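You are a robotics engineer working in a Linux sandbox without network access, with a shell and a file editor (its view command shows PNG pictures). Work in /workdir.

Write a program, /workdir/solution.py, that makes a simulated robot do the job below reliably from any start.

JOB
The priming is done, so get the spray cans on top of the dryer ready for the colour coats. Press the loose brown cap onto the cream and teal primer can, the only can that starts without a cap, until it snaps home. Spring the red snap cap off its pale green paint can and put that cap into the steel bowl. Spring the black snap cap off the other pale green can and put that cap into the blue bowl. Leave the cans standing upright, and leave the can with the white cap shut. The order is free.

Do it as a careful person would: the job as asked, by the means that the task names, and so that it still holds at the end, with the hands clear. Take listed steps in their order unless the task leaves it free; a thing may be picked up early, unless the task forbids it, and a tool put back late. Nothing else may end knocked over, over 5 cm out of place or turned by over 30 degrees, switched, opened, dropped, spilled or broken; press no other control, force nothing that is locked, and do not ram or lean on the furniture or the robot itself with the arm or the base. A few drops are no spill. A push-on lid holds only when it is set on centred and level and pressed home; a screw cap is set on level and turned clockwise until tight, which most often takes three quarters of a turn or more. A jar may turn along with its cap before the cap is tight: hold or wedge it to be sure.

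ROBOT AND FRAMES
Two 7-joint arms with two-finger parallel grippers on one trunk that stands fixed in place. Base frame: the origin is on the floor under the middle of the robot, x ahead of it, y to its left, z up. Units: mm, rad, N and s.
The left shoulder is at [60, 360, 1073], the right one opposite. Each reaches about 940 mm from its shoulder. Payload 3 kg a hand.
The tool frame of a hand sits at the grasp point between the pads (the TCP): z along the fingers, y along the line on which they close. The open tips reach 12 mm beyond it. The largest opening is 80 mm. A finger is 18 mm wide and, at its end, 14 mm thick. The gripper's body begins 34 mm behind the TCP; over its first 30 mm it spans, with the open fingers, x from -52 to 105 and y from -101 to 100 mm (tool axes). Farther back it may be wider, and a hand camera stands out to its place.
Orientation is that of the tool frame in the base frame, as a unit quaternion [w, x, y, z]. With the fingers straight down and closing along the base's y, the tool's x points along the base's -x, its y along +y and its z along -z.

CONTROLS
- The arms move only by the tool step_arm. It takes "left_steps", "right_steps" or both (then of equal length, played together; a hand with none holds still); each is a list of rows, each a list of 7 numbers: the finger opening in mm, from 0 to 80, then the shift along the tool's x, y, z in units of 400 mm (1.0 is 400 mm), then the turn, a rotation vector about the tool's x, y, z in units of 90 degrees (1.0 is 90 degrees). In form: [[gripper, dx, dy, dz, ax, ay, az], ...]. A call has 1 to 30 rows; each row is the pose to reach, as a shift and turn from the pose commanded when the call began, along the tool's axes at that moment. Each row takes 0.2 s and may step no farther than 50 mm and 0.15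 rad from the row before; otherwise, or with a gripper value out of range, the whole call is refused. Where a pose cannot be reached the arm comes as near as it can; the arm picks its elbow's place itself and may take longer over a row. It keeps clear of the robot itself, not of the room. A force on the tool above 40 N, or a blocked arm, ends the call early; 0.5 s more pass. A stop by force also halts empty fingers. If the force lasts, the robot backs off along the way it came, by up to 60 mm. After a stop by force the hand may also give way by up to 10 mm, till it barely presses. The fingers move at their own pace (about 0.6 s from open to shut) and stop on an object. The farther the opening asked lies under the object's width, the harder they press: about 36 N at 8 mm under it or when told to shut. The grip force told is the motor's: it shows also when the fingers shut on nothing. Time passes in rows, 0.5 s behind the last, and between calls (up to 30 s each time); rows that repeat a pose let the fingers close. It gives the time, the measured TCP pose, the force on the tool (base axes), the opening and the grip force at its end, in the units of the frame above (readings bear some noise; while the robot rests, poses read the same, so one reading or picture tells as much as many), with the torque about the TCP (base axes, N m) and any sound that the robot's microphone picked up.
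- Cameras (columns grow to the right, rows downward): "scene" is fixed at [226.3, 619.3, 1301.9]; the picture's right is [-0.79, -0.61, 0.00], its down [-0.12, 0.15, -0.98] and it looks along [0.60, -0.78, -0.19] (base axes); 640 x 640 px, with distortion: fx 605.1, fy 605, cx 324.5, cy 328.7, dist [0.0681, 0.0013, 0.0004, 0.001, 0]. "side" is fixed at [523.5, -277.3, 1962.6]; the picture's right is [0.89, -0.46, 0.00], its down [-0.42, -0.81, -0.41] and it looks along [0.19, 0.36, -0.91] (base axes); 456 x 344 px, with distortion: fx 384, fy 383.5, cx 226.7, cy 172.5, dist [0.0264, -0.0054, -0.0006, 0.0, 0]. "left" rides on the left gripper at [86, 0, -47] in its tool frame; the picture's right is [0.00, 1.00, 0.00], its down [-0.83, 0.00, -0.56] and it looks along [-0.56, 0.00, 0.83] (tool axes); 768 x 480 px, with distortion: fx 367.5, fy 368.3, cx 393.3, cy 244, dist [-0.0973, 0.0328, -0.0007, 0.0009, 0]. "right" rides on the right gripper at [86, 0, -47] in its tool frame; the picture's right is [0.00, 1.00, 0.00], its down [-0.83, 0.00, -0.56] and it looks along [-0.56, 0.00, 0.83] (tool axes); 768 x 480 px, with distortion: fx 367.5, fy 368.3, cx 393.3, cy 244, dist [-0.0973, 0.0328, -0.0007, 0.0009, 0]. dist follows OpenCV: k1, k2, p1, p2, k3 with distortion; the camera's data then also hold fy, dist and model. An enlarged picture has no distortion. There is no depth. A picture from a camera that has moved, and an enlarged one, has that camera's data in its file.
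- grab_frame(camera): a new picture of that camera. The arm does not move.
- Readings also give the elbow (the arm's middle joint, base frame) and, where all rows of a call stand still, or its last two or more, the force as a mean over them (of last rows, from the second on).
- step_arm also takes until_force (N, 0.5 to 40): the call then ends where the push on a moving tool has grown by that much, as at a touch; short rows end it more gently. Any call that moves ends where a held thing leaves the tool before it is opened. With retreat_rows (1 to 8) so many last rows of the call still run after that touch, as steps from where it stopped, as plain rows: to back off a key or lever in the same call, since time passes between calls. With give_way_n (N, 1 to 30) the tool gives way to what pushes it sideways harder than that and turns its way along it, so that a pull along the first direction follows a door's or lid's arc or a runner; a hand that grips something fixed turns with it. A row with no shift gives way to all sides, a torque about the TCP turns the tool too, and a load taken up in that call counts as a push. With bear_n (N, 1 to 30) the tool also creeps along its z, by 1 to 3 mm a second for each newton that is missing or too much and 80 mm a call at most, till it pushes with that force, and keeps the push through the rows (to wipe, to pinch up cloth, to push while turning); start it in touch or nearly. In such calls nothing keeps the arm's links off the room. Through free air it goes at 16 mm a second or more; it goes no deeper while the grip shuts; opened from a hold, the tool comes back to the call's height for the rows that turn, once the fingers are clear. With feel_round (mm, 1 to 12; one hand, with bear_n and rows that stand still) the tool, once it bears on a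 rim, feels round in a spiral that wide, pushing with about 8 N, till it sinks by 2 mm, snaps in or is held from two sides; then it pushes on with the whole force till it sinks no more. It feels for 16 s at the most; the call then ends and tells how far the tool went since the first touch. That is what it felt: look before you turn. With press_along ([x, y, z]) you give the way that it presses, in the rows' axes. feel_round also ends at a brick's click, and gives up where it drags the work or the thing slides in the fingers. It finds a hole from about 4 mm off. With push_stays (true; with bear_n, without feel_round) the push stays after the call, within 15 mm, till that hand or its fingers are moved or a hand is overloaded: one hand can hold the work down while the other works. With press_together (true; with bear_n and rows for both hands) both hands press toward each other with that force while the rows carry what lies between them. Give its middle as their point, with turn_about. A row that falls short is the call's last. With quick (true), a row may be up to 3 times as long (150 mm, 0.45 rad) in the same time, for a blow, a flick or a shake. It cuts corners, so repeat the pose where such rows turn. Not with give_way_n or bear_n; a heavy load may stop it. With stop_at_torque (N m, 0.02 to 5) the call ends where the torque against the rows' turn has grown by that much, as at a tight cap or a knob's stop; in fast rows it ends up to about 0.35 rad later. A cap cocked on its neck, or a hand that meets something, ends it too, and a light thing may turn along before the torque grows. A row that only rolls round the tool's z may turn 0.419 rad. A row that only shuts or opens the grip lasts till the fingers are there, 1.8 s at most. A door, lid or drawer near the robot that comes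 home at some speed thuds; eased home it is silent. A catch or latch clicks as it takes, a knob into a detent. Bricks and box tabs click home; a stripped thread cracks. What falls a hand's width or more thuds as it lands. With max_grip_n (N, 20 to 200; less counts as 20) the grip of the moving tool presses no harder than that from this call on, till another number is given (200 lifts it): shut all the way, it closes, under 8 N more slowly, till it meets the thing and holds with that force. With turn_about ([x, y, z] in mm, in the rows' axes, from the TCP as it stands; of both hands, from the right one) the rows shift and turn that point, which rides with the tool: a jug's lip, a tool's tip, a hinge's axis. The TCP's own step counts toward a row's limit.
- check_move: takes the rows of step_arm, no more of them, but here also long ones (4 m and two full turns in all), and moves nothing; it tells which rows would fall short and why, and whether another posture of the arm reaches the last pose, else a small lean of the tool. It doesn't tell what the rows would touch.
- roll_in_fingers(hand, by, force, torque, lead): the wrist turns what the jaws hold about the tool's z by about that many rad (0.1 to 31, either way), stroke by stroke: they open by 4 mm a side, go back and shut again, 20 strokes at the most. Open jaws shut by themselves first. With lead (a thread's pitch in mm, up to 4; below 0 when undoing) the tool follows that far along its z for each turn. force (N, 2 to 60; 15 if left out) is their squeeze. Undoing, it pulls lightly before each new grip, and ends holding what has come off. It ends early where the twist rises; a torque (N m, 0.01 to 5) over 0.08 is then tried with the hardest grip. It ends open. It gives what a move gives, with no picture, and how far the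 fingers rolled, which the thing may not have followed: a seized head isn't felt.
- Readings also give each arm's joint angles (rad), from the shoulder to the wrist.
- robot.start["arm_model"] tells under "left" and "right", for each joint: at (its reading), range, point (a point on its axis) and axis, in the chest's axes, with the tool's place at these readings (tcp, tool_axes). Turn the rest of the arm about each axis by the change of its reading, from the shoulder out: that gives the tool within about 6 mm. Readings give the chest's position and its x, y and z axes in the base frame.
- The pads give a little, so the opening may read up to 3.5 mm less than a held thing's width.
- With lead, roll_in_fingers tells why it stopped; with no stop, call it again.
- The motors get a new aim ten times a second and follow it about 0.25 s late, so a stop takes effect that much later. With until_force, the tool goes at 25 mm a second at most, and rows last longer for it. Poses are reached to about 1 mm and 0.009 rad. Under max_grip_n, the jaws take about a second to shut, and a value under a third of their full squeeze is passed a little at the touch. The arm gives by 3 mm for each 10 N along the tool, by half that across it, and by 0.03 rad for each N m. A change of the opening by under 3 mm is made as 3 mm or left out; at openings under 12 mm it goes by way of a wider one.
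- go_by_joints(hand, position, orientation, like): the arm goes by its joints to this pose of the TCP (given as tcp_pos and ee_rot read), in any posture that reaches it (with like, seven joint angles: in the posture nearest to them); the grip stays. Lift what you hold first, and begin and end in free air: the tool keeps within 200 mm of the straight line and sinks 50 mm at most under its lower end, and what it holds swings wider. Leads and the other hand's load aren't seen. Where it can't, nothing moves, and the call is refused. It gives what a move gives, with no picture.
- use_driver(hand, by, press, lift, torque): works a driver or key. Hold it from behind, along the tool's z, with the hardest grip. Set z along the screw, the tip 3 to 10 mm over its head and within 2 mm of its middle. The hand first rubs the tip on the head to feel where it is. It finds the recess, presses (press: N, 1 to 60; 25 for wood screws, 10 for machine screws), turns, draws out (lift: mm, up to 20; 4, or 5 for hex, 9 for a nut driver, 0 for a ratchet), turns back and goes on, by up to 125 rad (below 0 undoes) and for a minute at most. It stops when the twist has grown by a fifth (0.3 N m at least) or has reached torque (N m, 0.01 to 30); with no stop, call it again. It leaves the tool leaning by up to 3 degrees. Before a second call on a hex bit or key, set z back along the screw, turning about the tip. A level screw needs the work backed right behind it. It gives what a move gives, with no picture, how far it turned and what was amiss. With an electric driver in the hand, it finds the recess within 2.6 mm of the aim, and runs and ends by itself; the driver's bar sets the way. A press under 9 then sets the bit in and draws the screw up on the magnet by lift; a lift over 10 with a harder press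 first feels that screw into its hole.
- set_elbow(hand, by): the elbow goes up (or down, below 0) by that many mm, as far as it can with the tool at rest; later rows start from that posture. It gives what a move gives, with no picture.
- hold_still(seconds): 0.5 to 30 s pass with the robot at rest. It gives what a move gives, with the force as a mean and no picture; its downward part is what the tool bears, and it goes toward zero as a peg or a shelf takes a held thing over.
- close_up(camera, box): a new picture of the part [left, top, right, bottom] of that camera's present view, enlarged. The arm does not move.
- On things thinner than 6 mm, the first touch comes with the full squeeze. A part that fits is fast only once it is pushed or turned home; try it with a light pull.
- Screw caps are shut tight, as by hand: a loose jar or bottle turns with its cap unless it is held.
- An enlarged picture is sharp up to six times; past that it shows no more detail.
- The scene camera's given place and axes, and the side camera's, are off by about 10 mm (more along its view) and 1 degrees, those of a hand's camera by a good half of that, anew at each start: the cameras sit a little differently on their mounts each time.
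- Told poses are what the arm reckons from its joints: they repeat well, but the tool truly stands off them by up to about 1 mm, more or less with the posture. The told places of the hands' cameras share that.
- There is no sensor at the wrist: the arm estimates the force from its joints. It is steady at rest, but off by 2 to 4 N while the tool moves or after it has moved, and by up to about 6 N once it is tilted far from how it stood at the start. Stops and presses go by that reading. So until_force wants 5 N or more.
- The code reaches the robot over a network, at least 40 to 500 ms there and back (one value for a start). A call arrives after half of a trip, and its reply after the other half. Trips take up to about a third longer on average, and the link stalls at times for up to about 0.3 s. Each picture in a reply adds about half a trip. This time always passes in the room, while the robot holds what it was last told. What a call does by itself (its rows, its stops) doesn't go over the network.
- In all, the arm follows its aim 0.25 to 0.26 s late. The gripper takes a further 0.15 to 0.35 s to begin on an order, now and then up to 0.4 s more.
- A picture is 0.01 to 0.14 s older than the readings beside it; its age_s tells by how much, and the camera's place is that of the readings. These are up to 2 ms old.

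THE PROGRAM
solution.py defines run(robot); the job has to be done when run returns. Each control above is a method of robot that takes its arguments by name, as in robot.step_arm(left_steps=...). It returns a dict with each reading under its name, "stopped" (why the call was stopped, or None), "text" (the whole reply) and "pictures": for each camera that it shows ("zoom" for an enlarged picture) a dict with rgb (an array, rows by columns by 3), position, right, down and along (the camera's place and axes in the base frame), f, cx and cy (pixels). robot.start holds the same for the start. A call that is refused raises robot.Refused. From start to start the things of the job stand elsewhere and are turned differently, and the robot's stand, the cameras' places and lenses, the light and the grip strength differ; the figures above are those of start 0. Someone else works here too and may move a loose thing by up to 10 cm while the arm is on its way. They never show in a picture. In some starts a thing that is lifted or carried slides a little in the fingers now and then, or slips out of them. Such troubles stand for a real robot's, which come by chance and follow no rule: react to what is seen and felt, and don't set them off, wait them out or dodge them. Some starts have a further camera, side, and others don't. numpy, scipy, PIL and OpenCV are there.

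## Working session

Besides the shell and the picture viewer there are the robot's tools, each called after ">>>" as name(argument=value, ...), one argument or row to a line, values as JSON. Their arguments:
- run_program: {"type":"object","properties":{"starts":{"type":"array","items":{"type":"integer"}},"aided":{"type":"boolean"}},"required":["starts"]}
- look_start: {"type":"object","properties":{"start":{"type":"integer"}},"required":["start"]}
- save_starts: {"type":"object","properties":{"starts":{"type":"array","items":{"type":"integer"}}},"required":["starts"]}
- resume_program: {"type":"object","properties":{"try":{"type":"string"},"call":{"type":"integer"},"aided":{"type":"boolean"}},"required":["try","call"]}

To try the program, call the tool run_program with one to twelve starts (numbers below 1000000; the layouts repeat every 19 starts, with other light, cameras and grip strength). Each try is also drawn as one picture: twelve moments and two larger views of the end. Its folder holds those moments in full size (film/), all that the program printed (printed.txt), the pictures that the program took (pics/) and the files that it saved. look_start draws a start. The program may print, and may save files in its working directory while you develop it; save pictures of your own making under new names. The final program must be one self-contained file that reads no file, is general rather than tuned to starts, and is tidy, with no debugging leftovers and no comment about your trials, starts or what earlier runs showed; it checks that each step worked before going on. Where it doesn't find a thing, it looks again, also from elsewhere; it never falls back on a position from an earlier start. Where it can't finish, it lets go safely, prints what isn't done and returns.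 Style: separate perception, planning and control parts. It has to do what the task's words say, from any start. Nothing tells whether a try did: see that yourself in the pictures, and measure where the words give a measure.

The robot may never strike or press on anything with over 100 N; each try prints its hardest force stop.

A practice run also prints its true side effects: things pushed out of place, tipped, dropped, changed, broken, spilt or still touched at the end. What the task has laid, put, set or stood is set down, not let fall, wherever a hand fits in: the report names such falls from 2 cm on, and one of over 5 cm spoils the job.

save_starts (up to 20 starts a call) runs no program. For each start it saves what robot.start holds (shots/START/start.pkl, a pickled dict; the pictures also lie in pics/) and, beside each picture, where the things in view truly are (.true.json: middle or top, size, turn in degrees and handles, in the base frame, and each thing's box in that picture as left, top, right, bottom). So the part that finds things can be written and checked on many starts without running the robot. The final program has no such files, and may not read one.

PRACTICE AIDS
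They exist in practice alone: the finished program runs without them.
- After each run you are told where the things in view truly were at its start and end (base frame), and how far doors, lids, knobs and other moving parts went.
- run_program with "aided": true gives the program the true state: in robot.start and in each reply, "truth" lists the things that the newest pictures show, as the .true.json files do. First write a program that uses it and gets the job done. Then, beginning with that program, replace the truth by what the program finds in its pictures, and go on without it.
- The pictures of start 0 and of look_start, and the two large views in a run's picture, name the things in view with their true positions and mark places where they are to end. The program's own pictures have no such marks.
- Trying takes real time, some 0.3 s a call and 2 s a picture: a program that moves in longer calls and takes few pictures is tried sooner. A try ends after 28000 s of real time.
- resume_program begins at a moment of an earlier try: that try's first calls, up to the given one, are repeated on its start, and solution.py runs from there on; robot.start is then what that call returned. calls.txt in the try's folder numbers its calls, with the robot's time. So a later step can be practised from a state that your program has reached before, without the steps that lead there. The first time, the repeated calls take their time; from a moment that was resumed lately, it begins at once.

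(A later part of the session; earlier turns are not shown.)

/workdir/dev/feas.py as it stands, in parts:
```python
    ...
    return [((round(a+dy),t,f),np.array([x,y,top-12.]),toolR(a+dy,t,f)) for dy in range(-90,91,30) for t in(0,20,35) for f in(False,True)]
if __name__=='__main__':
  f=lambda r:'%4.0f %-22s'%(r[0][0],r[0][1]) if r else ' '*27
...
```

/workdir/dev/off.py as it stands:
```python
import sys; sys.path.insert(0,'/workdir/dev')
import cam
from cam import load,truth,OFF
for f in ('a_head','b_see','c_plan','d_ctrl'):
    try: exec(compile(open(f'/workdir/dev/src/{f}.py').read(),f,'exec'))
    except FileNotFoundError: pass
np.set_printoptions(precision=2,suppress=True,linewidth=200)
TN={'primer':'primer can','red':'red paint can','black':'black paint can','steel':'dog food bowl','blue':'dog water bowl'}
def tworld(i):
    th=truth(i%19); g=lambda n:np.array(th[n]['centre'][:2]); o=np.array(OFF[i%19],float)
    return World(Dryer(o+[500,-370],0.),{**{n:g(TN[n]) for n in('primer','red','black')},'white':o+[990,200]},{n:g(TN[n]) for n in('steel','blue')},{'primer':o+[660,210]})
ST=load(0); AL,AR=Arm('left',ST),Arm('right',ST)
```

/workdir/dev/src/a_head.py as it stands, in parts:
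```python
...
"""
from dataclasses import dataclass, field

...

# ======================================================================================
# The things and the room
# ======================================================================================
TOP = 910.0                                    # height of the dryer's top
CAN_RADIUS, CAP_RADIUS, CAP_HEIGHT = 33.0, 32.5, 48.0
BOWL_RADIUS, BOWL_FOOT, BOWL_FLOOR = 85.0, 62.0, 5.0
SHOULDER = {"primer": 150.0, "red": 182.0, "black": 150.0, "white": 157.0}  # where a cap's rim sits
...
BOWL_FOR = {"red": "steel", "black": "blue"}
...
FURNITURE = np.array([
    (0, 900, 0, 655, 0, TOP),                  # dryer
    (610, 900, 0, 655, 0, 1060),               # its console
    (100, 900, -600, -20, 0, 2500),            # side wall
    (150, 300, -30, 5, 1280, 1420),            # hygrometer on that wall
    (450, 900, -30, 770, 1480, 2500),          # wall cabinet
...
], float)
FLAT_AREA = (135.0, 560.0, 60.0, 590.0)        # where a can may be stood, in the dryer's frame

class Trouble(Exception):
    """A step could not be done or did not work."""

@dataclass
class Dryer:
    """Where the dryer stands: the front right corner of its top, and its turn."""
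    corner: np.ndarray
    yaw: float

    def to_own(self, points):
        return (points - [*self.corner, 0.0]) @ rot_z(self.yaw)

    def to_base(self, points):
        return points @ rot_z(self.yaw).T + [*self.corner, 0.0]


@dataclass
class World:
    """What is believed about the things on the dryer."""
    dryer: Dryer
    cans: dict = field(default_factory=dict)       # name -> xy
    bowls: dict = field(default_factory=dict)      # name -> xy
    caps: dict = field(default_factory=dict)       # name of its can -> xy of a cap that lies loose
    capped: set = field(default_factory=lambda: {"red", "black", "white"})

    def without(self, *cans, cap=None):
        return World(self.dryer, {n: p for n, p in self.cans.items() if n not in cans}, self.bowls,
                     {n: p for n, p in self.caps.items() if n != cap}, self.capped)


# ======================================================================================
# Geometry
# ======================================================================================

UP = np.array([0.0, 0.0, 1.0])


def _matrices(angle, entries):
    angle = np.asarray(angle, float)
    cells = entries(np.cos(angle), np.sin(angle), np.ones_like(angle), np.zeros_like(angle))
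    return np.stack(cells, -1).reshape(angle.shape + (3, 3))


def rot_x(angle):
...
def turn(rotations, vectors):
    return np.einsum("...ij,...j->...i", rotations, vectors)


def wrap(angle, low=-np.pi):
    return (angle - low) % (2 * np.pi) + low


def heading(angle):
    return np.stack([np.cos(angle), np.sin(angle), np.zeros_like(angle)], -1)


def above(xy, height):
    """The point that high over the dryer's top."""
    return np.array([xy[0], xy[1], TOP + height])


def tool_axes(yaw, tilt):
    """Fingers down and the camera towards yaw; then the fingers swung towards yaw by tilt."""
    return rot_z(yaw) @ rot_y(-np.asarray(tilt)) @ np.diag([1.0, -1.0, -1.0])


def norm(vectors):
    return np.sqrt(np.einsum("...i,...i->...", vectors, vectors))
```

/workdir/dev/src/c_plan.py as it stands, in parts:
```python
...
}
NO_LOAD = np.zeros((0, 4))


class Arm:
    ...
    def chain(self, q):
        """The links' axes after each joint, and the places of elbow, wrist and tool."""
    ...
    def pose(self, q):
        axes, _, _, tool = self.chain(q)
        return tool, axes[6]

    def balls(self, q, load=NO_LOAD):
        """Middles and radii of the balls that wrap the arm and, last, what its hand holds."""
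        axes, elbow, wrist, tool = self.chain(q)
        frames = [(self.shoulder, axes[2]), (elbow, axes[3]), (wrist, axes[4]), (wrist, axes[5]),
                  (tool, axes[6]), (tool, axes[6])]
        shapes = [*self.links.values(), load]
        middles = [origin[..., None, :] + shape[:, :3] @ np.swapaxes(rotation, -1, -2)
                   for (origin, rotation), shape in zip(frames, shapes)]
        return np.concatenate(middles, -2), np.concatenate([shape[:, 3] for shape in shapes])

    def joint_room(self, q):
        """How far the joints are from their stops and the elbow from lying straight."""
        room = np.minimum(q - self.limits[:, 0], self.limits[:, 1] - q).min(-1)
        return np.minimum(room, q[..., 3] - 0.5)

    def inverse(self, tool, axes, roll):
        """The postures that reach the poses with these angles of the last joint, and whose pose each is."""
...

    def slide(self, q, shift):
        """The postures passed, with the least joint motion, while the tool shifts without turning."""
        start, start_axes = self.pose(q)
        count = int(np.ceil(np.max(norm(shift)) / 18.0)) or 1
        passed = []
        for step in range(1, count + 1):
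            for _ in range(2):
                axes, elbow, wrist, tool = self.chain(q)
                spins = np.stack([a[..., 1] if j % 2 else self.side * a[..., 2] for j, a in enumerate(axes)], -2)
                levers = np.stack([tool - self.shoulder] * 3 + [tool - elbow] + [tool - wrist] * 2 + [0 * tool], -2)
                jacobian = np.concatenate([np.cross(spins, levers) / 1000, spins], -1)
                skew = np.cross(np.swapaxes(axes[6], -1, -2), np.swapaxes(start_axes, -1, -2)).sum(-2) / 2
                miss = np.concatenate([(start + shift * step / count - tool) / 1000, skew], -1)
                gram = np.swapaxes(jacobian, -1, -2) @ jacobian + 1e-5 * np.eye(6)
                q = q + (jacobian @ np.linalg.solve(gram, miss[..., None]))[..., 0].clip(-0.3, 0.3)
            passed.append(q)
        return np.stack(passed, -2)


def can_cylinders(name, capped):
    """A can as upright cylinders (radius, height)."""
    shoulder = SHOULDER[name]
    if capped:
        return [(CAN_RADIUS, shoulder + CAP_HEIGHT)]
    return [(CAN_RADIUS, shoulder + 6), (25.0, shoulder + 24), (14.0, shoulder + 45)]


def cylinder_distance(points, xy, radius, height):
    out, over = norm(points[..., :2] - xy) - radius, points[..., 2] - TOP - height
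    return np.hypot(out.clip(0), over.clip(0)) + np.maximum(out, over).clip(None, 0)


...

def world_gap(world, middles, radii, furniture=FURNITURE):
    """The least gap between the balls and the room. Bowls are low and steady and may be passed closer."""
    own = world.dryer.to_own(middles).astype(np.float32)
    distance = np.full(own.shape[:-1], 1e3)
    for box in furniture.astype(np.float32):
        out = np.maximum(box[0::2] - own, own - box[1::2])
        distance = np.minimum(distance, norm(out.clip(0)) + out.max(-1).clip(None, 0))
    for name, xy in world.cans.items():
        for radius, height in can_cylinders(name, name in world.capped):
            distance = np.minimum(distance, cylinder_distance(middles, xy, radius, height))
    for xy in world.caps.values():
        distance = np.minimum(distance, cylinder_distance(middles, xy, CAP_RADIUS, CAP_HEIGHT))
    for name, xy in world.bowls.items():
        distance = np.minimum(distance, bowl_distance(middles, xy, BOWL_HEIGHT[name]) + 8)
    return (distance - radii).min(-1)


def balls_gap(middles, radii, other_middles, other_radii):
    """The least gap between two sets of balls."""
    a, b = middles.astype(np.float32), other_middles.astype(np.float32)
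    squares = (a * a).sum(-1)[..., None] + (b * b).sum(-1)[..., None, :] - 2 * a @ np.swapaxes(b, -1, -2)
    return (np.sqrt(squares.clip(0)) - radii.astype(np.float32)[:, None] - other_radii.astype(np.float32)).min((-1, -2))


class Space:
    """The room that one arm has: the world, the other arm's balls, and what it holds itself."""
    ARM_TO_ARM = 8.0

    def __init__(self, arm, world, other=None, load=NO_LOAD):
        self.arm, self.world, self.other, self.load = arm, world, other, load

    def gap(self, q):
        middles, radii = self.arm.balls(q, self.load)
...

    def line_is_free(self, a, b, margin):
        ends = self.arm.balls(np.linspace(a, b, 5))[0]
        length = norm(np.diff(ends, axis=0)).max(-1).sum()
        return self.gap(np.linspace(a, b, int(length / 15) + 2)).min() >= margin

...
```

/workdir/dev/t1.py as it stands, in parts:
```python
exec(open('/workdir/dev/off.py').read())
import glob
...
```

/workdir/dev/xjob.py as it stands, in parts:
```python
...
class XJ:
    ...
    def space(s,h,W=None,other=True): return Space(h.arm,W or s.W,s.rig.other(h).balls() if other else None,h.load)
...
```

```bash
cd /workdir; cp -r dev/src dev/src_v0; python - <<'E'
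s=open('dev/src/a_head.py').read()
a=s.index('@dataclass\nclass World:'); b=s.index('# ======================================================================================\n# Geometry')
s=s[:a]+'''@dataclass
class Cap:
    """A cap's middle, and its axis, which points to the closed end."""
    middle: np.ndarray
    axis: np.ndarray

    def seen_from(self, place, axes):
        return Cap((self.middle - place) @ axes, self.axis @ axes)

    def carried_by(self, place, axes):
        return Cap(place + axes @ self.middle, axes @ self.axis)

    @property
    def tilt(self):
        """Of a cap in a tool's frame: the tool's tilt at which the cap is upright."""
        return np.arctan2(self.axis[0], -self.axis[2])


@dataclass
class World:
    """What is believed about the things on the dryer. Caps go by the names of their cans."""
    dryer: Dryer
    cans: dict = field(default_factory=dict)       # name -> xy
    bowls: dict = field(default_factory=dict)      # name -> xy
    caps: dict = field(default_factory=dict)       # name -> Cap, for those that lie loose
    capped: set = field(default_factory=lambda: {"red", "black", "white"})

    def without(self, cans=(), caps=()):
        return World(self.dryer, {n: p for n, p in self.cans.items() if n not in cans}, dict(self.bowls),
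                     {n: c for n, c in self.caps.items() if n not in caps}, self.capped - set(caps))

    def seat(self, name):
        """A cap as it sits on its can."""
        return Cap(above(self.cans[name], SHOULDER[name] + CAP_HEIGHT / 2), UP)

    def cap(self, name):
        return self.seat(name) if name in self.capped else self.caps[name]

    def is_in_bowl(self, name):
        return name in self.caps and norm(self.caps[name].middle[:2] - self.bowls[BOWL_FOR[name]]) < BOWL_FOOT


'''+s[b:]
s=s.replace('from dataclasses import dataclass, field','from dataclasses import dataclass, field, replace')
s=s.replace('FLAT_AREA = (135.0, 560.0, 60.0, 590.0)        # where a can may be stood, in the dryer\'s frame',
 'CAN_LAYER = np.array([(90, 610, 0, 655, 0, TOP + 230)], float)     # wherever a can might stand\nFLAT_AREA = np.array([(135, 60), (560, 590)], float)               # where things may be set down')
open('dev/src/a_head.py','w').write(s)

s=open('dev/src/c_plan.py').read()
s=s.replace('''    for xy in world.caps.values():
        distance = np.minimum(distance, cylinder_distance(middles, xy, CAP_RADIUS, CAP_HEIGHT))
''','''    for cap in world.caps.values():
        radius, height = (CAP_RADIUS, CAP_HEIGHT) if abs(cap.axis[2]) > 0.9 else (CAP_REACH, 2 * CAP_RADIUS)
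        distance = np.minimum(distance, cylinder_distance(middles, cap.middle[:2], radius, height))
''')
s=s.replace('def world_gap(world, middles, radii, furniture=FURNITURE):','def world_gap(world, middles, radii, furniture):')
s=s.replace('NO_LOAD = np.zeros((0, 4))\n','CAP_REACH = 41.0               # radius of the ball round a cap\n')
s=s.replace('''    def balls(self, q, load=NO_LOAD):
        """Middles and radii of the balls that wrap the arm and, last, what its hand holds."""''','''    def balls(self, q, grasp=None):
        """Middles and radii of the balls that wrap the arm and, last, the cap that its hand holds."""''')
s=s.replace('''        shapes = [*self.links.values(), load]
''','''        shapes = [*self.links.values()] + ([np.array([(*grasp.middle, CAP_REACH)])] if grasp else [])
''')
a=s.index('class Space:'); b=s.index('    def line_is_free')
s=s[:a]+'''@dataclass
class Space:
    """The room that one arm has. Aloft, it also keeps out of the whole layer in which cans stand."""
    arm: Arm
    world: World
    other: tuple = None        # the other arm's balls
    grasp: Cap = None          # the cap in the hand, in the tool's frame
    aloft: bool = False

    def gap(self, q):
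        middles, radii = self.arm.balls(q, self.grasp)
        link = np.append(self.arm.link_of, ["hand"] * bool(self.grasp))
        hand, inner = link == "hand", np.isin(link, ("upper arm", "elbow", "forearm"))
        trunk = np.where(hand | (link == "wrist"), 110, -250)
        gaps = [world_gap(self.world, middles, radii, np.vstack([FURNITURE, CAN_LAYER]) if self.aloft else FURNITURE),
                balls_gap(middles[..., hand, :], radii[hand], middles[..., inner, :], radii[inner]) + 20,
                (middles[..., 0] - radii - trunk).min(-1)]
        if self.other:
            gaps.append(balls_gap(middles, radii, *self.other) - ARM_TO_ARM)
        if self.grasp:
            gaps.append(depth_in_flat_area(self.world, middles[..., -1, :]) + 80)
        return np.min(gaps, 0)

'''+s[b:]
s=s.replace('''@dataclass
class Space:''','''def depth_in_flat_area(world, points):
    own = world.dryer.to_own(points)[..., :2]
    return np.minimum(own - FLAT_AREA[0], FLAT_AREA[1] - own).min(-1)


def standing_room(world, xy):
    """How far places on the top are from the nearest thing."""
    things = ([(p, CAN_RADIUS) for p in world.cans.values()] + [(p, BOWL_RADIUS) for p in world.bowls.values()]
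              + [(cap.middle[:2], CAP_REACH) for cap in world.caps.values()])
    return np.min([norm(xy - place) - radius for place, radius in things], 0)


@dataclass
class Space:''')
s=s.replace('''CAP_REACH = 41.0 ''','''ARM_TO_ARM = 8.0               # the arms keep this much farther from each other than from things
LEAST_GAP, AMPLE_GAP = 3.0, 25.0
CAP_REACH = 41.0 ''')
a=s.index('@dataclass\nclass Reach:')
s=s[:a]+'''@dataclass
class Reach:
    """A working posture and the two straight ways that lead to it: from a gate aloft, and on from an entry."""
    arm: Arm
    way: np.ndarray            # postures from the working one back to the entry
    values: np.ndarray         # the pose's parameters in its family
    gap: float
    merit: float
    rise: np.ndarray = None    # postures from the entry back to the gate

    @property
    def posture(self):
        return self.way[0]

    @property
    def entry(self):
        return self.way[-1]

    @property
    def gate(self):
        return self.rise[-1]

    def swept(self):
        passed = self.way if self.rise is None else np.vstack([self.way, self.rise])
        middles, radii = self.arm.balls(passed[::2])
        return middles.reshape(-1, 3), np.tile(radii, len(middles))


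@dataclass
class Family:
    """Tool poses that would do for a step. poses(values) gives places, axes, the ways back, and merits."""
    low: tuple
    high: tuple
    poses: object
    cans: tuple = ()           # the cans and caps that the hand is meant to come close to
    caps: tuple = ()

    def near(self, space):
        return replace(space, world=space.world.without(self.cans, self.caps), grasp=None)


EASY_POSTURE = np.array([0.2, 0.0, 0.1, 1.6, 0.0, 1.3, -0.8])
POSTURE_COST = np.array([1.0, 2.0, 1.0, 1.0, 1.0, 1.0, 0.3])


def posture_merit(arm, q, gap, enough=30.0):
    cramped = (0.3 - arm.joint_room(q)).clip(0)
    return np.minimum(gap, enough) - 35 * cramped - 0.7 * (q - EASY_POSTURE) ** 2 @ POSTURE_COST


def find_reaches(space, family, rng, enough=30.0, count=40):
    """The best postures for a family of poses: random draws, narrowed down round by round."""
    arm = space.arm
    low, high = np.append(family.low, arm.limits[6, 0]), np.append(family.high, arm.limits[6, 1])
    values = rng.uniform(low, high, (30000, len(low)))
    kept = []
    for spread in (0.08, 0.03, None):
        places, axes, backs, likings = family.poses(*values[:, :-1].T)
        q, index = arm.inverse(places, axes, values[:, -1])
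        if not len(q):
            break
        drawn = rng.permutation(len(q))[:700]
        q, index = q[drawn], index[drawn]
        backs = np.broadcast_to(backs, places.shape)[index]
        likings = np.broadcast_to(likings, len(places))[index]
        best = np.argsort(-posture_merit(arm, q, space.gap(q), enough) - likings)[:count]
        ways, sound = arm.slide(q[best], backs[best])
        gap = space.gap(ways).min(1)
        merits = posture_merit(arm, ways, gap[:, None], enough).min(1) + likings[best]
        kept += [Reach(arm, ways[k], values[index[best[k]]], gap[k], merits[k]) for k in np.flatnonzero(sound[:, -1])]
        kept.sort(key=lambda reach: -reach.merit)
        if spread is None or not kept:
            break
        parents = np.array([reach.values for reach in kept[:count // 2]])
        values = parents[rng.integers(len(parents), size=3000)]
        values = (values + rng.normal(0, spread, values.shape) * (high - low)).clip(low, high)
    return [reach for reach in kept if reach.gap >= LEAST_GAP]


def find_rise(space, entry, rng):
    """The postures of a straight way from an entry to where the arm may swing freely, or None."""
    arm = space.arm
    homeward = -heading(arm.bearing(arm.pose(entry)[0]))
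    aims = np.vstack([UP, UP + rng.uniform(-0.3, 1.5, (23, 1)) * homeward + rng.normal(0, 0.3, (23, 3))])
    ways, sound = arm.slide(np.tile(entry, (len(aims), 1)), 360 * aims / norm(aims)[:, None])
    gaps = space.gap(ways)
    least = np.minimum.accumulate(gaps, 1)
    fit = sound & (least >= LEAST_GAP) & (replace(space, aloft=True).gap(ways) >= AMPLE_GAP)
    if not fit.any():
        return None
    passed = np.arange(ways.shape[1])
    merit = posture_merit(arm, ways, least) - 0.4 * passed + 0.1 * np.minimum(gaps, 40).cumsum(1) / (passed + 1)
    way, length = np.unravel_index(np.where(fit, merit, -np.inf).argmax(), fit.shape)
    return ways[way, :length + 1]


def first_with_rise(space, reaches, rng):
    for reach in reaches[:40:4]:
        reach.rise = find_rise(space, reach.entry, rng)
        if reach.rise is not None:
            return reach
    raise Trouble(f"there is no room for the {space.arm.name} arm")


def best_reach(space, family, rng):
    return first_with_rise(space, find_reaches(family.near(space), family, rng), rng)


GRIP_DEPTH = 12.0              # the tool's point lies this far under the top of an upright cap that it grips
STEEPEST_GRIP = 0.58
CAN_AHEAD = 3.0                # a can's axis lies this far beyond the tool's point in a side grip
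OVER_CAP, BEFORE_CAN, OVER_BOWL = 70.0, 90.0, 75.0     # lengths of the straight ways in
CAN_LIFT = 6.0                 # a can is carried this high


def grip_point(cap):
    return cap.middle + (CAP_HEIGHT / 2 - GRIP_DEPTH) * abs(cap.axis[2]) * UP


def cap_grips(world, name, tilt):
    """Grips across a cap's diameter, best liked when the cap would be upright at that tilt of the tool."""
    cap = world.cap(name)
    standing = abs(cap.axis[2]) > 0.7

    def poses(yaw, swing):
        if not standing:
            yaw = np.arctan2(cap.axis[1], cap.axis[0]) + np.pi * (yaw > 0)
        axes = tool_axes(yaw, swing)
        held = np.arctan2(axes[..., 0] @ cap.axis, -axes[..., 2] @ cap.axis)
        miss = 0.3 * abs(swing) if tilt is None else abs(wrap(held - tilt))
        return np.tile(grip_point(cap), (len(yaw), 1)), axes, OVER_CAP * UP, -40 * miss
    steepest = STEEPEST_GRIP if cap.axis[2] > 0.7 else 0.9
    return Family((-np.pi, -steepest), (np.pi, steepest), poses, (name,) * (name in world.capped), (name,))


def side_grips(arm, world, name):
    """Level grips round a can's body, with the camera above or below."""
    xy = world.cans[name]

    def poses(yaw, dip, height, camera):
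        below = camera < 0
        axes = tool_axes(yaw + np.pi * below, np.where(below, -1, 1) * (np.pi / 2 - dip))
        places = above(xy, 0) + height[:, None] * UP - CAN_AHEAD * heading(yaw)
        return places, axes, -BEFORE_CAN * heading(yaw), -20 * dip - 6.0 * below
    bearing = arm.bearing(xy)
    return Family((bearing - 1.8, 0.0, 75.0, -1.0), (bearing + 1.8, 0.1, SHOULDER[name] - 20, 1.0), poses, (name,))


def usual_grasp(tilt):
    """Where an upright cap lies in the tool's frame when it is gripped at that tilt."""
    axis = np.stack([np.sin(tilt), 0 * tilt, -np.cos(tilt)], -1)
    return Cap(-(CAP_HEIGHT / 2 - GRIP_DEPTH) * axis, axis)


def cap_drops(xy, floor, grasp=None, leeway=22.0, upright=False):
    """Poses that stand a held cap on a floor of that height, within leeway of xy. No grasp: whichever suits."""
    def poses(yaw, tilt, x, y):
        held = grasp or usual_grasp(tilt.clip(-STEEPEST_GRIP, STEEPEST_GRIP))
        lean = abs(wrap(tilt - np.arctan2(held.axis[..., 0], -held.axis[..., 2])))
        off = leeway * np.stack([x, y, 0 * x], -1) / np.maximum(1, np.hypot(x, y))[:, None]
        height = floor + CAP_HEIGHT / 2 * abs(np.cos(lean)) + CAP_RADIUS * np.sin(lean)
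        axes = tool_axes(yaw, tilt)
        places = above(xy, 0) + off + height[:, None] * UP - turn(axes, held.middle)
        askew = 40 * lean if upright else 15 * abs(wrap(4 * lean)) / 4
        return places, axes, OVER_BOWL * UP, -0.15 * norm(off) - askew - 4 * abs(tilt - 0.2)
    return Family((-np.pi, -0.5, -1.0, -1.0), (np.pi, 0.95, 1.0, 1.0), poses)


def cap_presses(world, name, grasp=None):
    """Poses that have a held cap level on its can. No grasp: whichever suits."""
    def poses(yaw, tilt):
        axes = tool_axes(yaw, tilt)
        places = world.seat(name).middle - turn(axes, (grasp or usual_grasp(tilt)).middle)
        return places, axes, OVER_CAP * UP, -6 * abs(tilt - 0.15)
    tilts = (grasp.tilt, grasp.tilt) if grasp else (-0.2, STEEPEST_GRIP)
    return Family((-np.pi, tilts[0]), (np.pi, tilts[1]), poses, (name,))


def waiting_places(world, tilt):
    """Poses aloft over the dryer, for a hand that carries a cap."""
    def poses(x, y, height, yaw, swing):
        places = world.dryer.to_base(np.stack([x, y, TOP + height], -1))
        return places, tool_axes(yaw, swing), UP, -0.1 * height - 10 * abs(swing - tilt)
    return Family((*FLAT_AREA[0], 290.0, -np.pi, -0.3), (*FLAT_AREA[1], 400.0, np.pi, 0.9), poses)


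def plan_hold(holder, puller, name, tilt, rng):
    """The side grip on a can that leaves most room for the other hand on its cap. holder and puller are Spaces."""
    world = holder.world
    grips = side_grips(holder.arm, world, name), cap_grips(world, name, tilt)
    holds = find_reaches(grips[0].near(holder), grips[0], rng)[:60]
    pulls = find_reaches(grips[1].near(replace(puller, other=None)), grips[1], rng)[:60]
    if not holds or not pulls:
        raise Trouble(f"there is no room for both hands at the {name} can")
    pull_balls = puller.arm.balls(np.array([pull.way[[0, -1]] for pull in pulls]))
    pull_merits = np.array([pull.merit for pull in pulls])
    for hold in holds:
        between = balls_gap(*pull_balls, *holder.arm.balls(hold.posture)).min(1) - ARM_TO_ARM
        hold.merit += (pull_merits + 1.5 * np.minimum(between, 30)).max()
    hold = first_with_rise(holder, sorted(holds, key=lambda reach: -reach.merit), rng)
    best_reach(replace(puller, other=holder.arm.balls(hold.posture)), grips[1], rng)
    return hold


def plan_can_move(space, name, goal, rng):
    """The side grip with which a can is best carried to goal, and from which the hand gets away there."""
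    arm, grips = space.arm, side_grips(space.arm, space.world, name)
    near = grips.near(space)
    there = replace(space, world=replace(space.world, cans={**space.world.cans, name: goal}))
    reaches = find_reaches(near, grips, rng)
    if not reaches:
        raise Trouble(f"the {arm.name} hand cannot grip the {name} can")
    starts = np.array([reach.posture for reach in reaches])
    carries, carried = arm.slide(starts, np.append(goal - space.world.cans[name], 0.0))
    backs, backed = arm.slide(carries[:, -1], -BEFORE_CAN * heading(np.array([r.values[0] for r in reaches])))
    gaps = near.gap(np.hstack([carries, backs])).min(1)
    merits = np.array([r.merit - min(r.gap, 30) + min(r.gap, gap, 30) for r, gap in zip(reaches, gaps)])
    sound = [k for k in np.argsort(-merits) if carried[k, -1] and backed[k, -1] and gaps[k] >= LEAST_GAP]
    for k in sound[:24:4]:
        reach = replace(reaches[k], merit=merits[k], rise=find_rise(space, reaches[k].entry, rng))
        if reach.rise is not None and find_rise(there, backs[k, -1], rng) is not None:
            return reach
    raise Trouble(f"the {arm.name} hand cannot move the {name} can")


def spots_for_can(world, name):
    """The places near a can to which it can be carried in a straight line, nearest first."""
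    offsets = np.mgrid[-180:181:12, -180:181:12].reshape(2, -1).T.astype(float)
    spots = world.cans[name] + offsets[np.argsort(norm(offsets))]
    others = world.without([name])
    room = standing_room(others, np.linspace(world.cans[name], spots, 12)) - CAN_RADIUS
    clear = (room >= np.minimum(room[0], 15)).all(0) & (room[-1] >= np.minimum(room[0], 25))
    flat = depth_in_flat_area(world, np.column_stack([spots, 0 * spots[:, 0]]))
    return spots[clear & (flat >= min(flat[0], 0))]


@dataclass
class Delivery:
    """How a cap is to get to its goal: by which arm, at which tilt, and where cans have to go before."""
    arm: Arm
    tilt: float
    moves: dict
    merit: float


def plan_deliveries(arms, world, name, rng):
    """The ways to bring a cap to its bowl or onto its can, best first."""
    after = world.without(caps=[name])
    if name in BOWL_FOR:
        family = cap_drops(world.bowls[BOWL_FOR[name]], BOWL_FLOOR)
    else:
        family = cap_presses(world, name)
    after = after.without(family.cans)
    movable = [can for can in ("red", "black", "primer") if can in after.cans]
    options = []
    for arm in arms:
        reaches = find_reaches(Space(arm, after), family, rng)
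        options += [Delivery(arm, reach.values[1], {}, reach.merit - 2 * max(0, 15 - reach.gap)) for reach in reaches[:1]]
        if reaches and reaches[0].gap > 18:
            continue
        for cans in [[can] for can in movable] + [movable]:
            reaches = find_reaches(Space(arm, after.without(cans)), family, rng)
            cleared = [clear_the_way(reach, world, after, cans) for reach in reaches[:30:3]]
            options += sorted(cleared, key=lambda option: -option.merit)[:1]
    return sorted((option for option in options if option.merit > -500), key=lambda option: -option.merit)


def clear_the_way(reach, world, after, cans):
    """The delivery by that reach, with each of these cans at the nearest place where it is out of the way."""
    middles, radii = reach.swept()
    low = middles[:, 2] - radii < TOP + 260
    middles, radii = middles[low], radii[low]
    world = world.without()
    moves, merit = {}, reach.merit
    for can in cans:
        spots = spots_for_can(world, can)
        gaps = np.min([cylinder_distance(middles, spots[:, None], radius, height) - radii
                       for radius, height in can_cylinders(can, can in after.capped)], (0, 2))
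        lengths = norm(spots - world.cans[can])
        costs = 1.5 * (min(reach.gap, 24) - gaps).clip(0) + 0.08 * lengths + 5 * (lengths > 0) + 1e3 * (gaps < LEAST_GAP)
        best = costs.argmin()
        merit -= costs[best]
        if lengths[best] > 0:
            moves[can] = world.cans[can] = spots[best]
    return Delivery(reach.arm, reach.values[1], moves, merit)


'''
# slide now includes the start posture and a soundness flag
a=s.index('    def slide(self, q, shift):'); b=s.index('def can_cylinders')
s=s[:a]+'''    def slide(self, q, shift):
        """The postures passed, with the least joint motion, as the tool shifts; and whether it gets to each."""
        start, start_axes = self.pose(q)
        count = int(np.ceil(np.max(norm(shift)) / 18.0)) or 1
        passed, sound = [q], [np.ones(q.shape[:-1], bool)]
        for step in range(1, count + 1):
            aim = start + shift * step / count
            for _ in range(2):
                axes, elbow, wrist, tool = self.chain(q)
                spins = np.stack([a[..., 1] if j % 2 else self.side * a[..., 2] for j, a in enumerate(axes)], -2)
                levers = np.stack([tool - self.shoulder] * 3 + [tool - elbow] + [tool - wrist] * 2 + [0 * tool], -2)
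                jacobian = np.concatenate([np.cross(spins, levers) / 1000, spins], -1)
                skew = np.cross(np.swapaxes(axes[6], -1, -2), np.swapaxes(start_axes, -1, -2)).sum(-2) / 2
                miss = np.concatenate([(aim - tool) / 1000, skew], -1)
                gram = np.swapaxes(jacobian, -1, -2) @ jacobian + 1e-5 * np.eye(6)
                q = q + (jacobian @ np.linalg.solve(gram, miss[..., None]))[..., 0].clip(-0.3, 0.3)
            sound.append(sound[-1] & (norm(self.pose(q)[0] - aim) < 1) & (self.joint_room(q) > 0.06)
                         & (abs(q - passed[-1]).max(-1) < 0.3))
            passed.append(q)
        return np.stack(passed, -2), np.stack(sound, -1)


'''+s[b:]
open('dev/src/c_plan.py','w').write(s)
s=open('dev/off.py').read()
s=s.replace("{'primer':o+[660,210]})","{'primer':Cap(above(o+[660,210],24),UP)})")
s=s.replace("'d_ctrl'):","'d_ctrl','e_job'):")
open('dev/off.py','w').write(s)
E
cat > dev/tplan.py <<'E'
exec(open('/workdir/dev/off.py').read())
import time
rng=np.random.default_rng(int(sys.argv[2]) if len(sys.argv)>2 else 0)
for i in eval(sys.argv[1]):
    W=tworld(i); t0=time.time(); print('== layout',i)
    todo=['red','black','primer']
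    while todo:
        cands=[n for n in todo if n!='primer'] or todo
        pl={n:plan_deliveries([AL,AR],W,n,rng) for n in cands}
        n=max(cands,key=lambda n:pl[n][0].merit if pl[n] else -1e9); todo.remove(n)
        if not pl[n]: print('  ',n,'NO DELIVERY'); continue
        for d in pl[n]:
            W2=W.without(); msg=f'   {n} {d.arm.name} tilt {d.tilt:.2f} merit {d.merit:.0f} '
            try:
                for c,g in d.moves.items():
                    rs=[]
                    for a in (AL,AR):
                        try: rs.append(plan_can_move(Space(a,W2),c,g,rng))
                        except Trouble: pass
                    if not rs: raise Trouble('cannot move '+c)
                    r=max(rs,key=lambda r:r.merit); msg+=f'[move {c} {g-W2.cans[c]} {r.arm.name} gap {r.gap:.0f} m {r.merit:.0f}] '; W2.cans[c]=g
                o=AL if d.arm is AR else AR; tilt=np.clip(d.tilt,-.58,.58)
                if n!='primer':
                    h=plan_hold(Space(o,W2),Space(d.arm,W2),n,tilt,rng); msg+=f'hold gap {h.gap:.0f} cam {h.values[3]>0} rise {len(h.rise)} '
                    p=best_reach(Space(d.arm,W2,o.balls(h.posture)),cap_grips(W2,n,tilt),rng)
                else: p=best_reach(Space(d.arm,W2),cap_grips(W2,n,tilt),rng)
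                msg+=f'pull gap {p.gap:.0f} tilt {p.values[1]:.2f} rise {len(p.rise)} '
                g=usual_grasp(p.values[1]); W3=W2.without(caps=[n])
                fam=cap_drops(W3.bowls[BOWL_FOR[n]],BOWL_FLOOR,g) if n!='primer' else cap_presses(W3,n,g)
                r=best_reach(Space(d.arm,W3,None,g),fam,rng); msg+=f'drop gap {r.gap:.0f} tilt {r.values[1]:.2f} rise {len(r.rise)} room {d.arm.joint_room(r.way).min():.2f}'
                print(msg); W=W3; break
            except Trouble as e: print(msg,'FAIL',e)
    print('   time',round(time.time()-t0,1),flush=True)
E
export OMP_NUM_THREADS=1 OPENBLAS_NUM_THREADS=1; (python dev/tplan.py "range(0,19,2)" > /tmp/a.txt 2>&1 &  python dev/tplan.py "range(1,19,2)" > /tmp/b.txt 2>&1; wait); cat /tmp/a.txt /tmp/b.txt
```

```text
== layout 0
   black left tilt -0.50 merit 12 hold gap 37 cam True rise 7 pull gap 12 tilt -0.36 rise 2 drop gap 20 tilt -0.47 rise 14 room 0.34
   red right tilt -0.50 merit -1 [move red [-48. -60.] right gap 31 m 27] hold gap 35 cam True rise 3 pull gap 25 tilt -0.48 rise 1 drop gap 21 tilt 0.50 rise 14 room 0.30
   primer left tilt 0.58 merit 25 pull gap 22 tilt 0.58 rise 11 drop gap 30 tilt 0.58 rise 6 room 0.30
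   time 7.9
== layout 2
   black right tilt 0.13 merit 23 hold gap 36 cam True rise 14 pull gap 30 tilt 0.19 rise 2 drop gap 25 tilt 0.16 rise 14 room 0.50
   red right tilt -0.24 merit 22 hold gap 34 cam True rise 14 pull gap 10 tilt -0.44 rise 4 drop gap 28 tilt -0.27 rise 14 room 0.43
   primer left tilt 0.15 merit 30 pull gap 22 tilt 0.20 rise 11 drop gap 32 tilt 0.20 rise 5 room 1.05
   time 5.7
== layout 4
   red right tilt 0.23 merit 24 hold gap 36 cam True rise 4 pull gap 30 tilt 0.23 rise 1 drop gap 27 tilt 0.17 rise 16 room 0.59
   black left tilt 0.41 merit 3 [move black [-84.  72.] right gap 25 m 21] hold gap 34 cam True rise 5 pull gap 30 tilt 0.42 rise 2 drop gap 21 tilt 0.42 rise 15 room 0.34
   primer left tilt 0.15 merit 29 pull gap 9 tilt 0.16 rise 11 drop gap 30 tilt 0.16 rise 5 room 0.77
   time 8.9
== layout 6
   red right tilt -0.32 merit 20 hold gap 47 cam True rise 12 pull gap 31 tilt -0.31 rise 1 drop gap 26 tilt -0.25 rise 14 room 0.38
   black left tilt 0.82 merit -24 [move black [-36. -36.] left gap 36 m 28] [move primer [-24.  24.] right gap 12 m 3] hold gap 50 cam True rise 2 pull gap 31 tilt 0.58 rise 2 drop gap 5 tilt 0.79 rise 13 room 0.25
   primer left tilt 0.15 merit 30 pull gap 22 tilt 0.27 rise 11 drop gap 48 tilt 0.27 rise 5 room 1.03
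   time 8.2
== layout 8
   red right tilt 0.40 merit 22 hold gap 42 cam True rise 4 pull gap 32 tilt 0.41 rise 1 drop gap 26 tilt 0.39 rise 13 room 0.60
   black NO DELIVERY
   primer left tilt 0.15 merit 29 pull gap 22 tilt 0.20 rise 11 drop gap 52 tilt 0.20 rise 5 room 0.67
   time 5.1
== layout 10
   red right tilt 0.24 merit 25 hold gap 31 cam True rise 12 pull gap 31 tilt 0.23 rise 1 drop gap 26 tilt 0.22 rise 13 room 0.99
   black left tilt -0.50 merit 4 [move black [24. 12.] left gap 53 m 28] hold gap 32 cam True rise 11 pull gap 33 tilt -0.49 rise 2 drop gap 21 tilt 0.43 rise 13 room 0.29
   primer left tilt 0.15 merit 30 pull gap 20 tilt 0.08 rise 11 drop gap 31 tilt 0.08 rise 5 room 0.75
   time 8.9
== layout 12
   black right tilt -0.50 merit 11 hold gap 31 cam True rise 4 pull gap 13 tilt -0.31 rise 2 drop gap 22 tilt -0.50 rise 14 room 0.29
   red right tilt 0.74 merit 4 hold gap 47 cam True rise 9 pull gap 19 tilt 0.51 rise 3 drop gap 13 tilt 0.70 rise 14 room 0.29
   primer left tilt 0.22 merit 28 pull gap 9 tilt 0.19 rise 13 drop gap 35 tilt 0.19 rise 5 room 0.30
   time 7.5
== layout 14
   red right tilt 0.05 merit 24 hold gap 51 cam True rise 9 pull gap 33 tilt 0.05 rise 1 drop gap 27 tilt 0.02 rise 14 room 0.77
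   black left tilt 0.14 merit 23 hold gap 31 cam True rise 5 pull gap 25 tilt 0.17 rise 2 drop gap 25 tilt 0.19 rise 14 room 0.51
   primer left tilt 0.15 merit 29 pull gap 13 tilt 0.14 rise 11 drop gap 30 tilt 0.14 rise 6 room 0.56
   time 5.6
== layout 16
   red right tilt 0.65 merit 14 hold gap 32 cam True rise 6 pull gap 30 tilt 0.41 rise 2 drop gap 24 tilt 0.63 rise 13 room 0.28
   black right tilt 0.81 merit -21 [move black [-24.  36.] right gap 47 m 27] hold gap 31 cam True rise 5 pull gap 29 tilt 0.13 rise 3 drop gap 4 tilt 0.72 rise 12 room 0.15
   primer left tilt 0.15 merit 29 pull gap 21 tilt 0.19 rise 11 drop gap 71 tilt 0.19 rise 5 room 0.59
   time 7.5
== layout 18
   red right tilt 0.40 merit 23 hold gap 31 cam True rise 14 pull gap 4 tilt -0.43 rise 6 drop gap 29 tilt -0.13 rise 15 room 0.32
   black left tilt -0.50 merit 2 [move primer [-36.   0.] right gap 44 m 26] hold gap 33 cam True rise 13 pull gap 18 tilt -0.50 rise 3 drop gap 16 tilt -0.50 rise 14 room 0.31
   primer left tilt 0.15 merit 30 pull gap 17 tilt 0.14 rise 11 drop gap 47 tilt 0.14 rise 5 room 0.93
   time 8.1
== layout 1
   red right tilt 0.17 merit 25 hold gap 34 cam True rise 10 pull gap 34 tilt 0.17 rise 1 drop gap 27 tilt 0.23 rise 13 room 0.90
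   black left tilt -0.50 merit 9 hold gap 18 cam True rise 10 pull gap 22 tilt -0.55 rise 3 drop gap 19 tilt -0.50 rise 16 room 0.23
   primer left tilt 0.15 merit 30 pull gap 10 tilt 0.12 rise 12 drop gap 54 tilt 0.12 rise 5 room 0.93
   time 9.1
== layout 3
   black left tilt 0.57 merit 12 hold gap 31 cam True rise 8 pull gap 4 tilt 0.42 rise 2 drop gap 20 tilt 0.60 rise 14 room 0.29
   red right tilt -0.50 merit 7 [move red [-48. -36.] right gap 36 m 25] hold gap 31 cam True rise 4 pull gap 22 tilt -0.48 rise 1 drop gap 25 tilt -0.46 rise 15 room 0.30
   primer left tilt 0.20 merit 28 pull gap 22 tilt 0.20 rise 11 drop gap 52 tilt 0.20 rise 6 room 0.35
   time 8.5
== layout 5
   black left tilt 0.36 merit 19  FAIL there is no room for both hands at the black can
   black right tilt 0.48 merit 13  FAIL there is no room for both hands at the black can
   black right tilt 0.46 merit 12  FAIL there is no room for both hands at the black can
   black right tilt 0.49 merit 12  FAIL there is no room for both hands at the black can
   black right tilt 0.42 merit 11 [move red [  0. -24.] right gap 52 m 28]  FAIL there is no room for both hands at the black can
   black right tilt 0.42 merit 9 [move red [  0. -24.] right gap 52 m 28]  FAIL there is no room for both hands at the black can
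   red right tilt -0.40 merit 6  FAIL cannot move black
   red right tilt 0.49 merit 6  FAIL cannot move black
   red right tilt -0.50 merit 0 hold gap 34 cam True rise 12 pull gap 31 tilt -0.50 rise 1 drop gap 11 tilt -0.50 rise 15 room 0.22
   primer left tilt 0.15 merit 29 pull gap 22 tilt 0.22 rise 11 drop gap 30 tilt 0.22 rise 5 room 0.82
   time 10.5
== layout 7
   red right tilt -0.50 merit 10 hold gap 33 cam True rise 9 pull gap 27 tilt -0.46 rise 1 drop gap 20 tilt 0.51 rise 15 room 0.29
   black left tilt -0.47 merit -3 [move red [ 96. -72.] left gap 51 m 27] hold gap 52 cam True rise 6 pull gap 14 tilt -0.47 rise 3 drop gap 19 tilt -0.50 rise 13 room 0.36
   primer left tilt 0.28 merit 27 pull gap 14 tilt 0.28 rise 11 drop gap 31 tilt 0.28 rise 5 room 0.32
   time 8.3
== layout 9
   red right tilt 0.21 merit 24 hold gap 19 cam True rise 12 pull gap 19 tilt -0.35 rise 3 drop gap 28 tilt -0.20 rise 13 room 0.48
   black left tilt -0.38 merit 12 hold gap 30 cam True rise 14 pull gap 34 tilt -0.38 rise 2 drop gap 18 tilt -0.39 rise 14 room 0.36
   primer left tilt 0.15 merit 30 pull gap 16 tilt 0.13 rise 11 drop gap 48 tilt 0.13 rise 5 room 1.01
   time 6.3
== layout 11
   red right tilt 0.53 merit 8 [move red [-36. -48.] right gap 19 m 15]  FAIL there is no room for both hands at the red can
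   red right tilt -0.45 merit 8 [move red [-48. -48.] right gap 20 m 15]  FAIL there is no room for both hands at the red can
   red right tilt 0.69 merit -5 [move black [ 0. 72.] left gap 43 m 26]  FAIL there is no room for both hands at the red can
   red right tilt 0.81 merit -5  FAIL there is no room for both hands at the red can
   red right tilt 0.65 merit -28  FAIL there is no room for both hands at the red can
   black right tilt -0.49 merit -1 [move black [-24. -84.] left gap 50 m 27] hold gap 44 cam True rise 2 pull gap 30 tilt -0.47 rise 2 drop gap 20 tilt -0.50 rise 14 room 0.31
   primer left tilt 0.15 merit 29 pull gap 17 tilt 0.15 rise 11 drop gap 62 tilt 0.15 rise 5 room 0.64
   time 10.4
== layout 13
   red right tilt 0.23 merit 24  FAIL there is no room for both hands at the red can
   red left tilt 0.35 merit 23 hold gap 40 cam True rise 11 pull gap 15 tilt 0.35 rise 2 drop gap 27 tilt 0.40 rise 14 room 0.52
   black left tilt -0.50 merit -1  FAIL cannot move red
   black left tilt -0.49 merit -1  FAIL cannot move red
   black right tilt 0.75 merit -13 [move red [-36.  72.] right gap 24 m 6] hold gap 37 cam True rise 12 pull gap 22 tilt 0.57 rise 2 drop gap 6 tilt 0.75 rise 14 room 0.29
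   primer left tilt 0.19 merit 29 pull gap 22 tilt 0.20 rise 11 drop gap 32 tilt 0.20 rise 5 room 0.74
   time 9.4
== layout 15
   red right tilt 0.36 merit 21 hold gap 34 cam True rise 10 pull gap 29 tilt 0.29 rise 1 drop gap 27 tilt 0.44 rise 13 room 0.43
   black right tilt -0.31 merit 18 hold gap 30 cam True rise 7 pull gap 26 tilt -0.13 rise 3 drop gap 26 tilt -0.42 rise 13 room 0.53
   primer left tilt 0.58 merit 6 pull gap 22 tilt 0.58 rise 11  FAIL there is no room for the left arm
   primer left tilt 0.58 merit 6 pull gap 22 tilt 0.58 rise 11  FAIL there is no room for the left arm
   primer left tilt 0.58 merit 6 pull gap 22 tilt 0.58 rise 11  FAIL there is no room for the left arm
   primer left tilt 0.58 merit 5 pull gap 22 tilt 0.58 rise 11  FAIL there is no room for the left arm
   time 9.2
== layout 17
   red right tilt 0.24 merit 24 hold gap 37 cam True rise 10 pull gap 26 tilt 0.25 rise 2 drop gap 27 tilt 0.21 rise 14 room 0.68
   black right tilt -0.41 merit 15 hold gap 54 cam True rise 4 pull gap 25 tilt -0.49 rise 2 drop gap 23 tilt -0.43 rise 13 room 0.40
   primer left tilt 0.15 merit 29 pull gap 22 tilt 0.21 rise 11 drop gap 31 tilt 0.21 rise 5 room 0.50
   time 6.3
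```

```bash
cd /workdir; cat > dev/draw.py <<'E'
exec(open('/workdir/dev/off.py').read())
def draw(W,arms=(),s=0.36,title=''):
    im=np.full((int(1200*s),int(1100*s),3),255,np.uint8)
    P=lambda p:(int((550-p[1])*s),int((1150-p[0])*s))
    for b in FURNITURE[[0,2,5]]:
        c=W.dryer.to_base(np.array([[b[0],b[2],0],[min(b[1],610),b[3],0]])); cv2.rectangle(im,P(c[0]),P(c[1]),(150,150,150),1)
    col={'red':(0,0,255),'black':(0,0,0),'primer':(0,160,200),'white':(200,200,200),'steel':(120,120,120),'blue':(160,120,0)}
    for n,p in W.bowls.items(): cv2.circle(im,P(p),int(85*s),col[n],2)
    for n,p in W.cans.items(): cv2.circle(im,P(p),int(33*s),col[n],-1)
    for n,c in W.caps.items(): cv2.circle(im,P(c.middle),int(33*s),(20,60,130),2)
    for y in(-360,360): cv2.circle(im,P((60,y)),5,(0,150,0),-1)
    for a,q in arms:
        m,r=a.balls(q)
        for mm,rr in zip(m,r): cv2.circle(im,P(mm),int(rr*s),(255,0,255) if mm[2]-rr<1140 else (0,200,0),1)
    cv2.putText(im,title,(5,im.shape[0]-8),0,0.6,(0,0,0))
    return im
if __name__=='__main__':
    ims=[draw(tworld(i),title=str(i))[:350] for i in range(19)]; 
    for i,im in enumerate(ims): cv2.putText(im,str(i),(5,340),0,0.8,(0,0,0),2)
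    ims.append(ims[0]*0+255)
    cv2.imwrite('dev/o.png',np.vstack([np.hstack(ims[k:k+5]) for k in range(0,20,5)]))
E
python dev/draw.py
```

```text
(no output)
```

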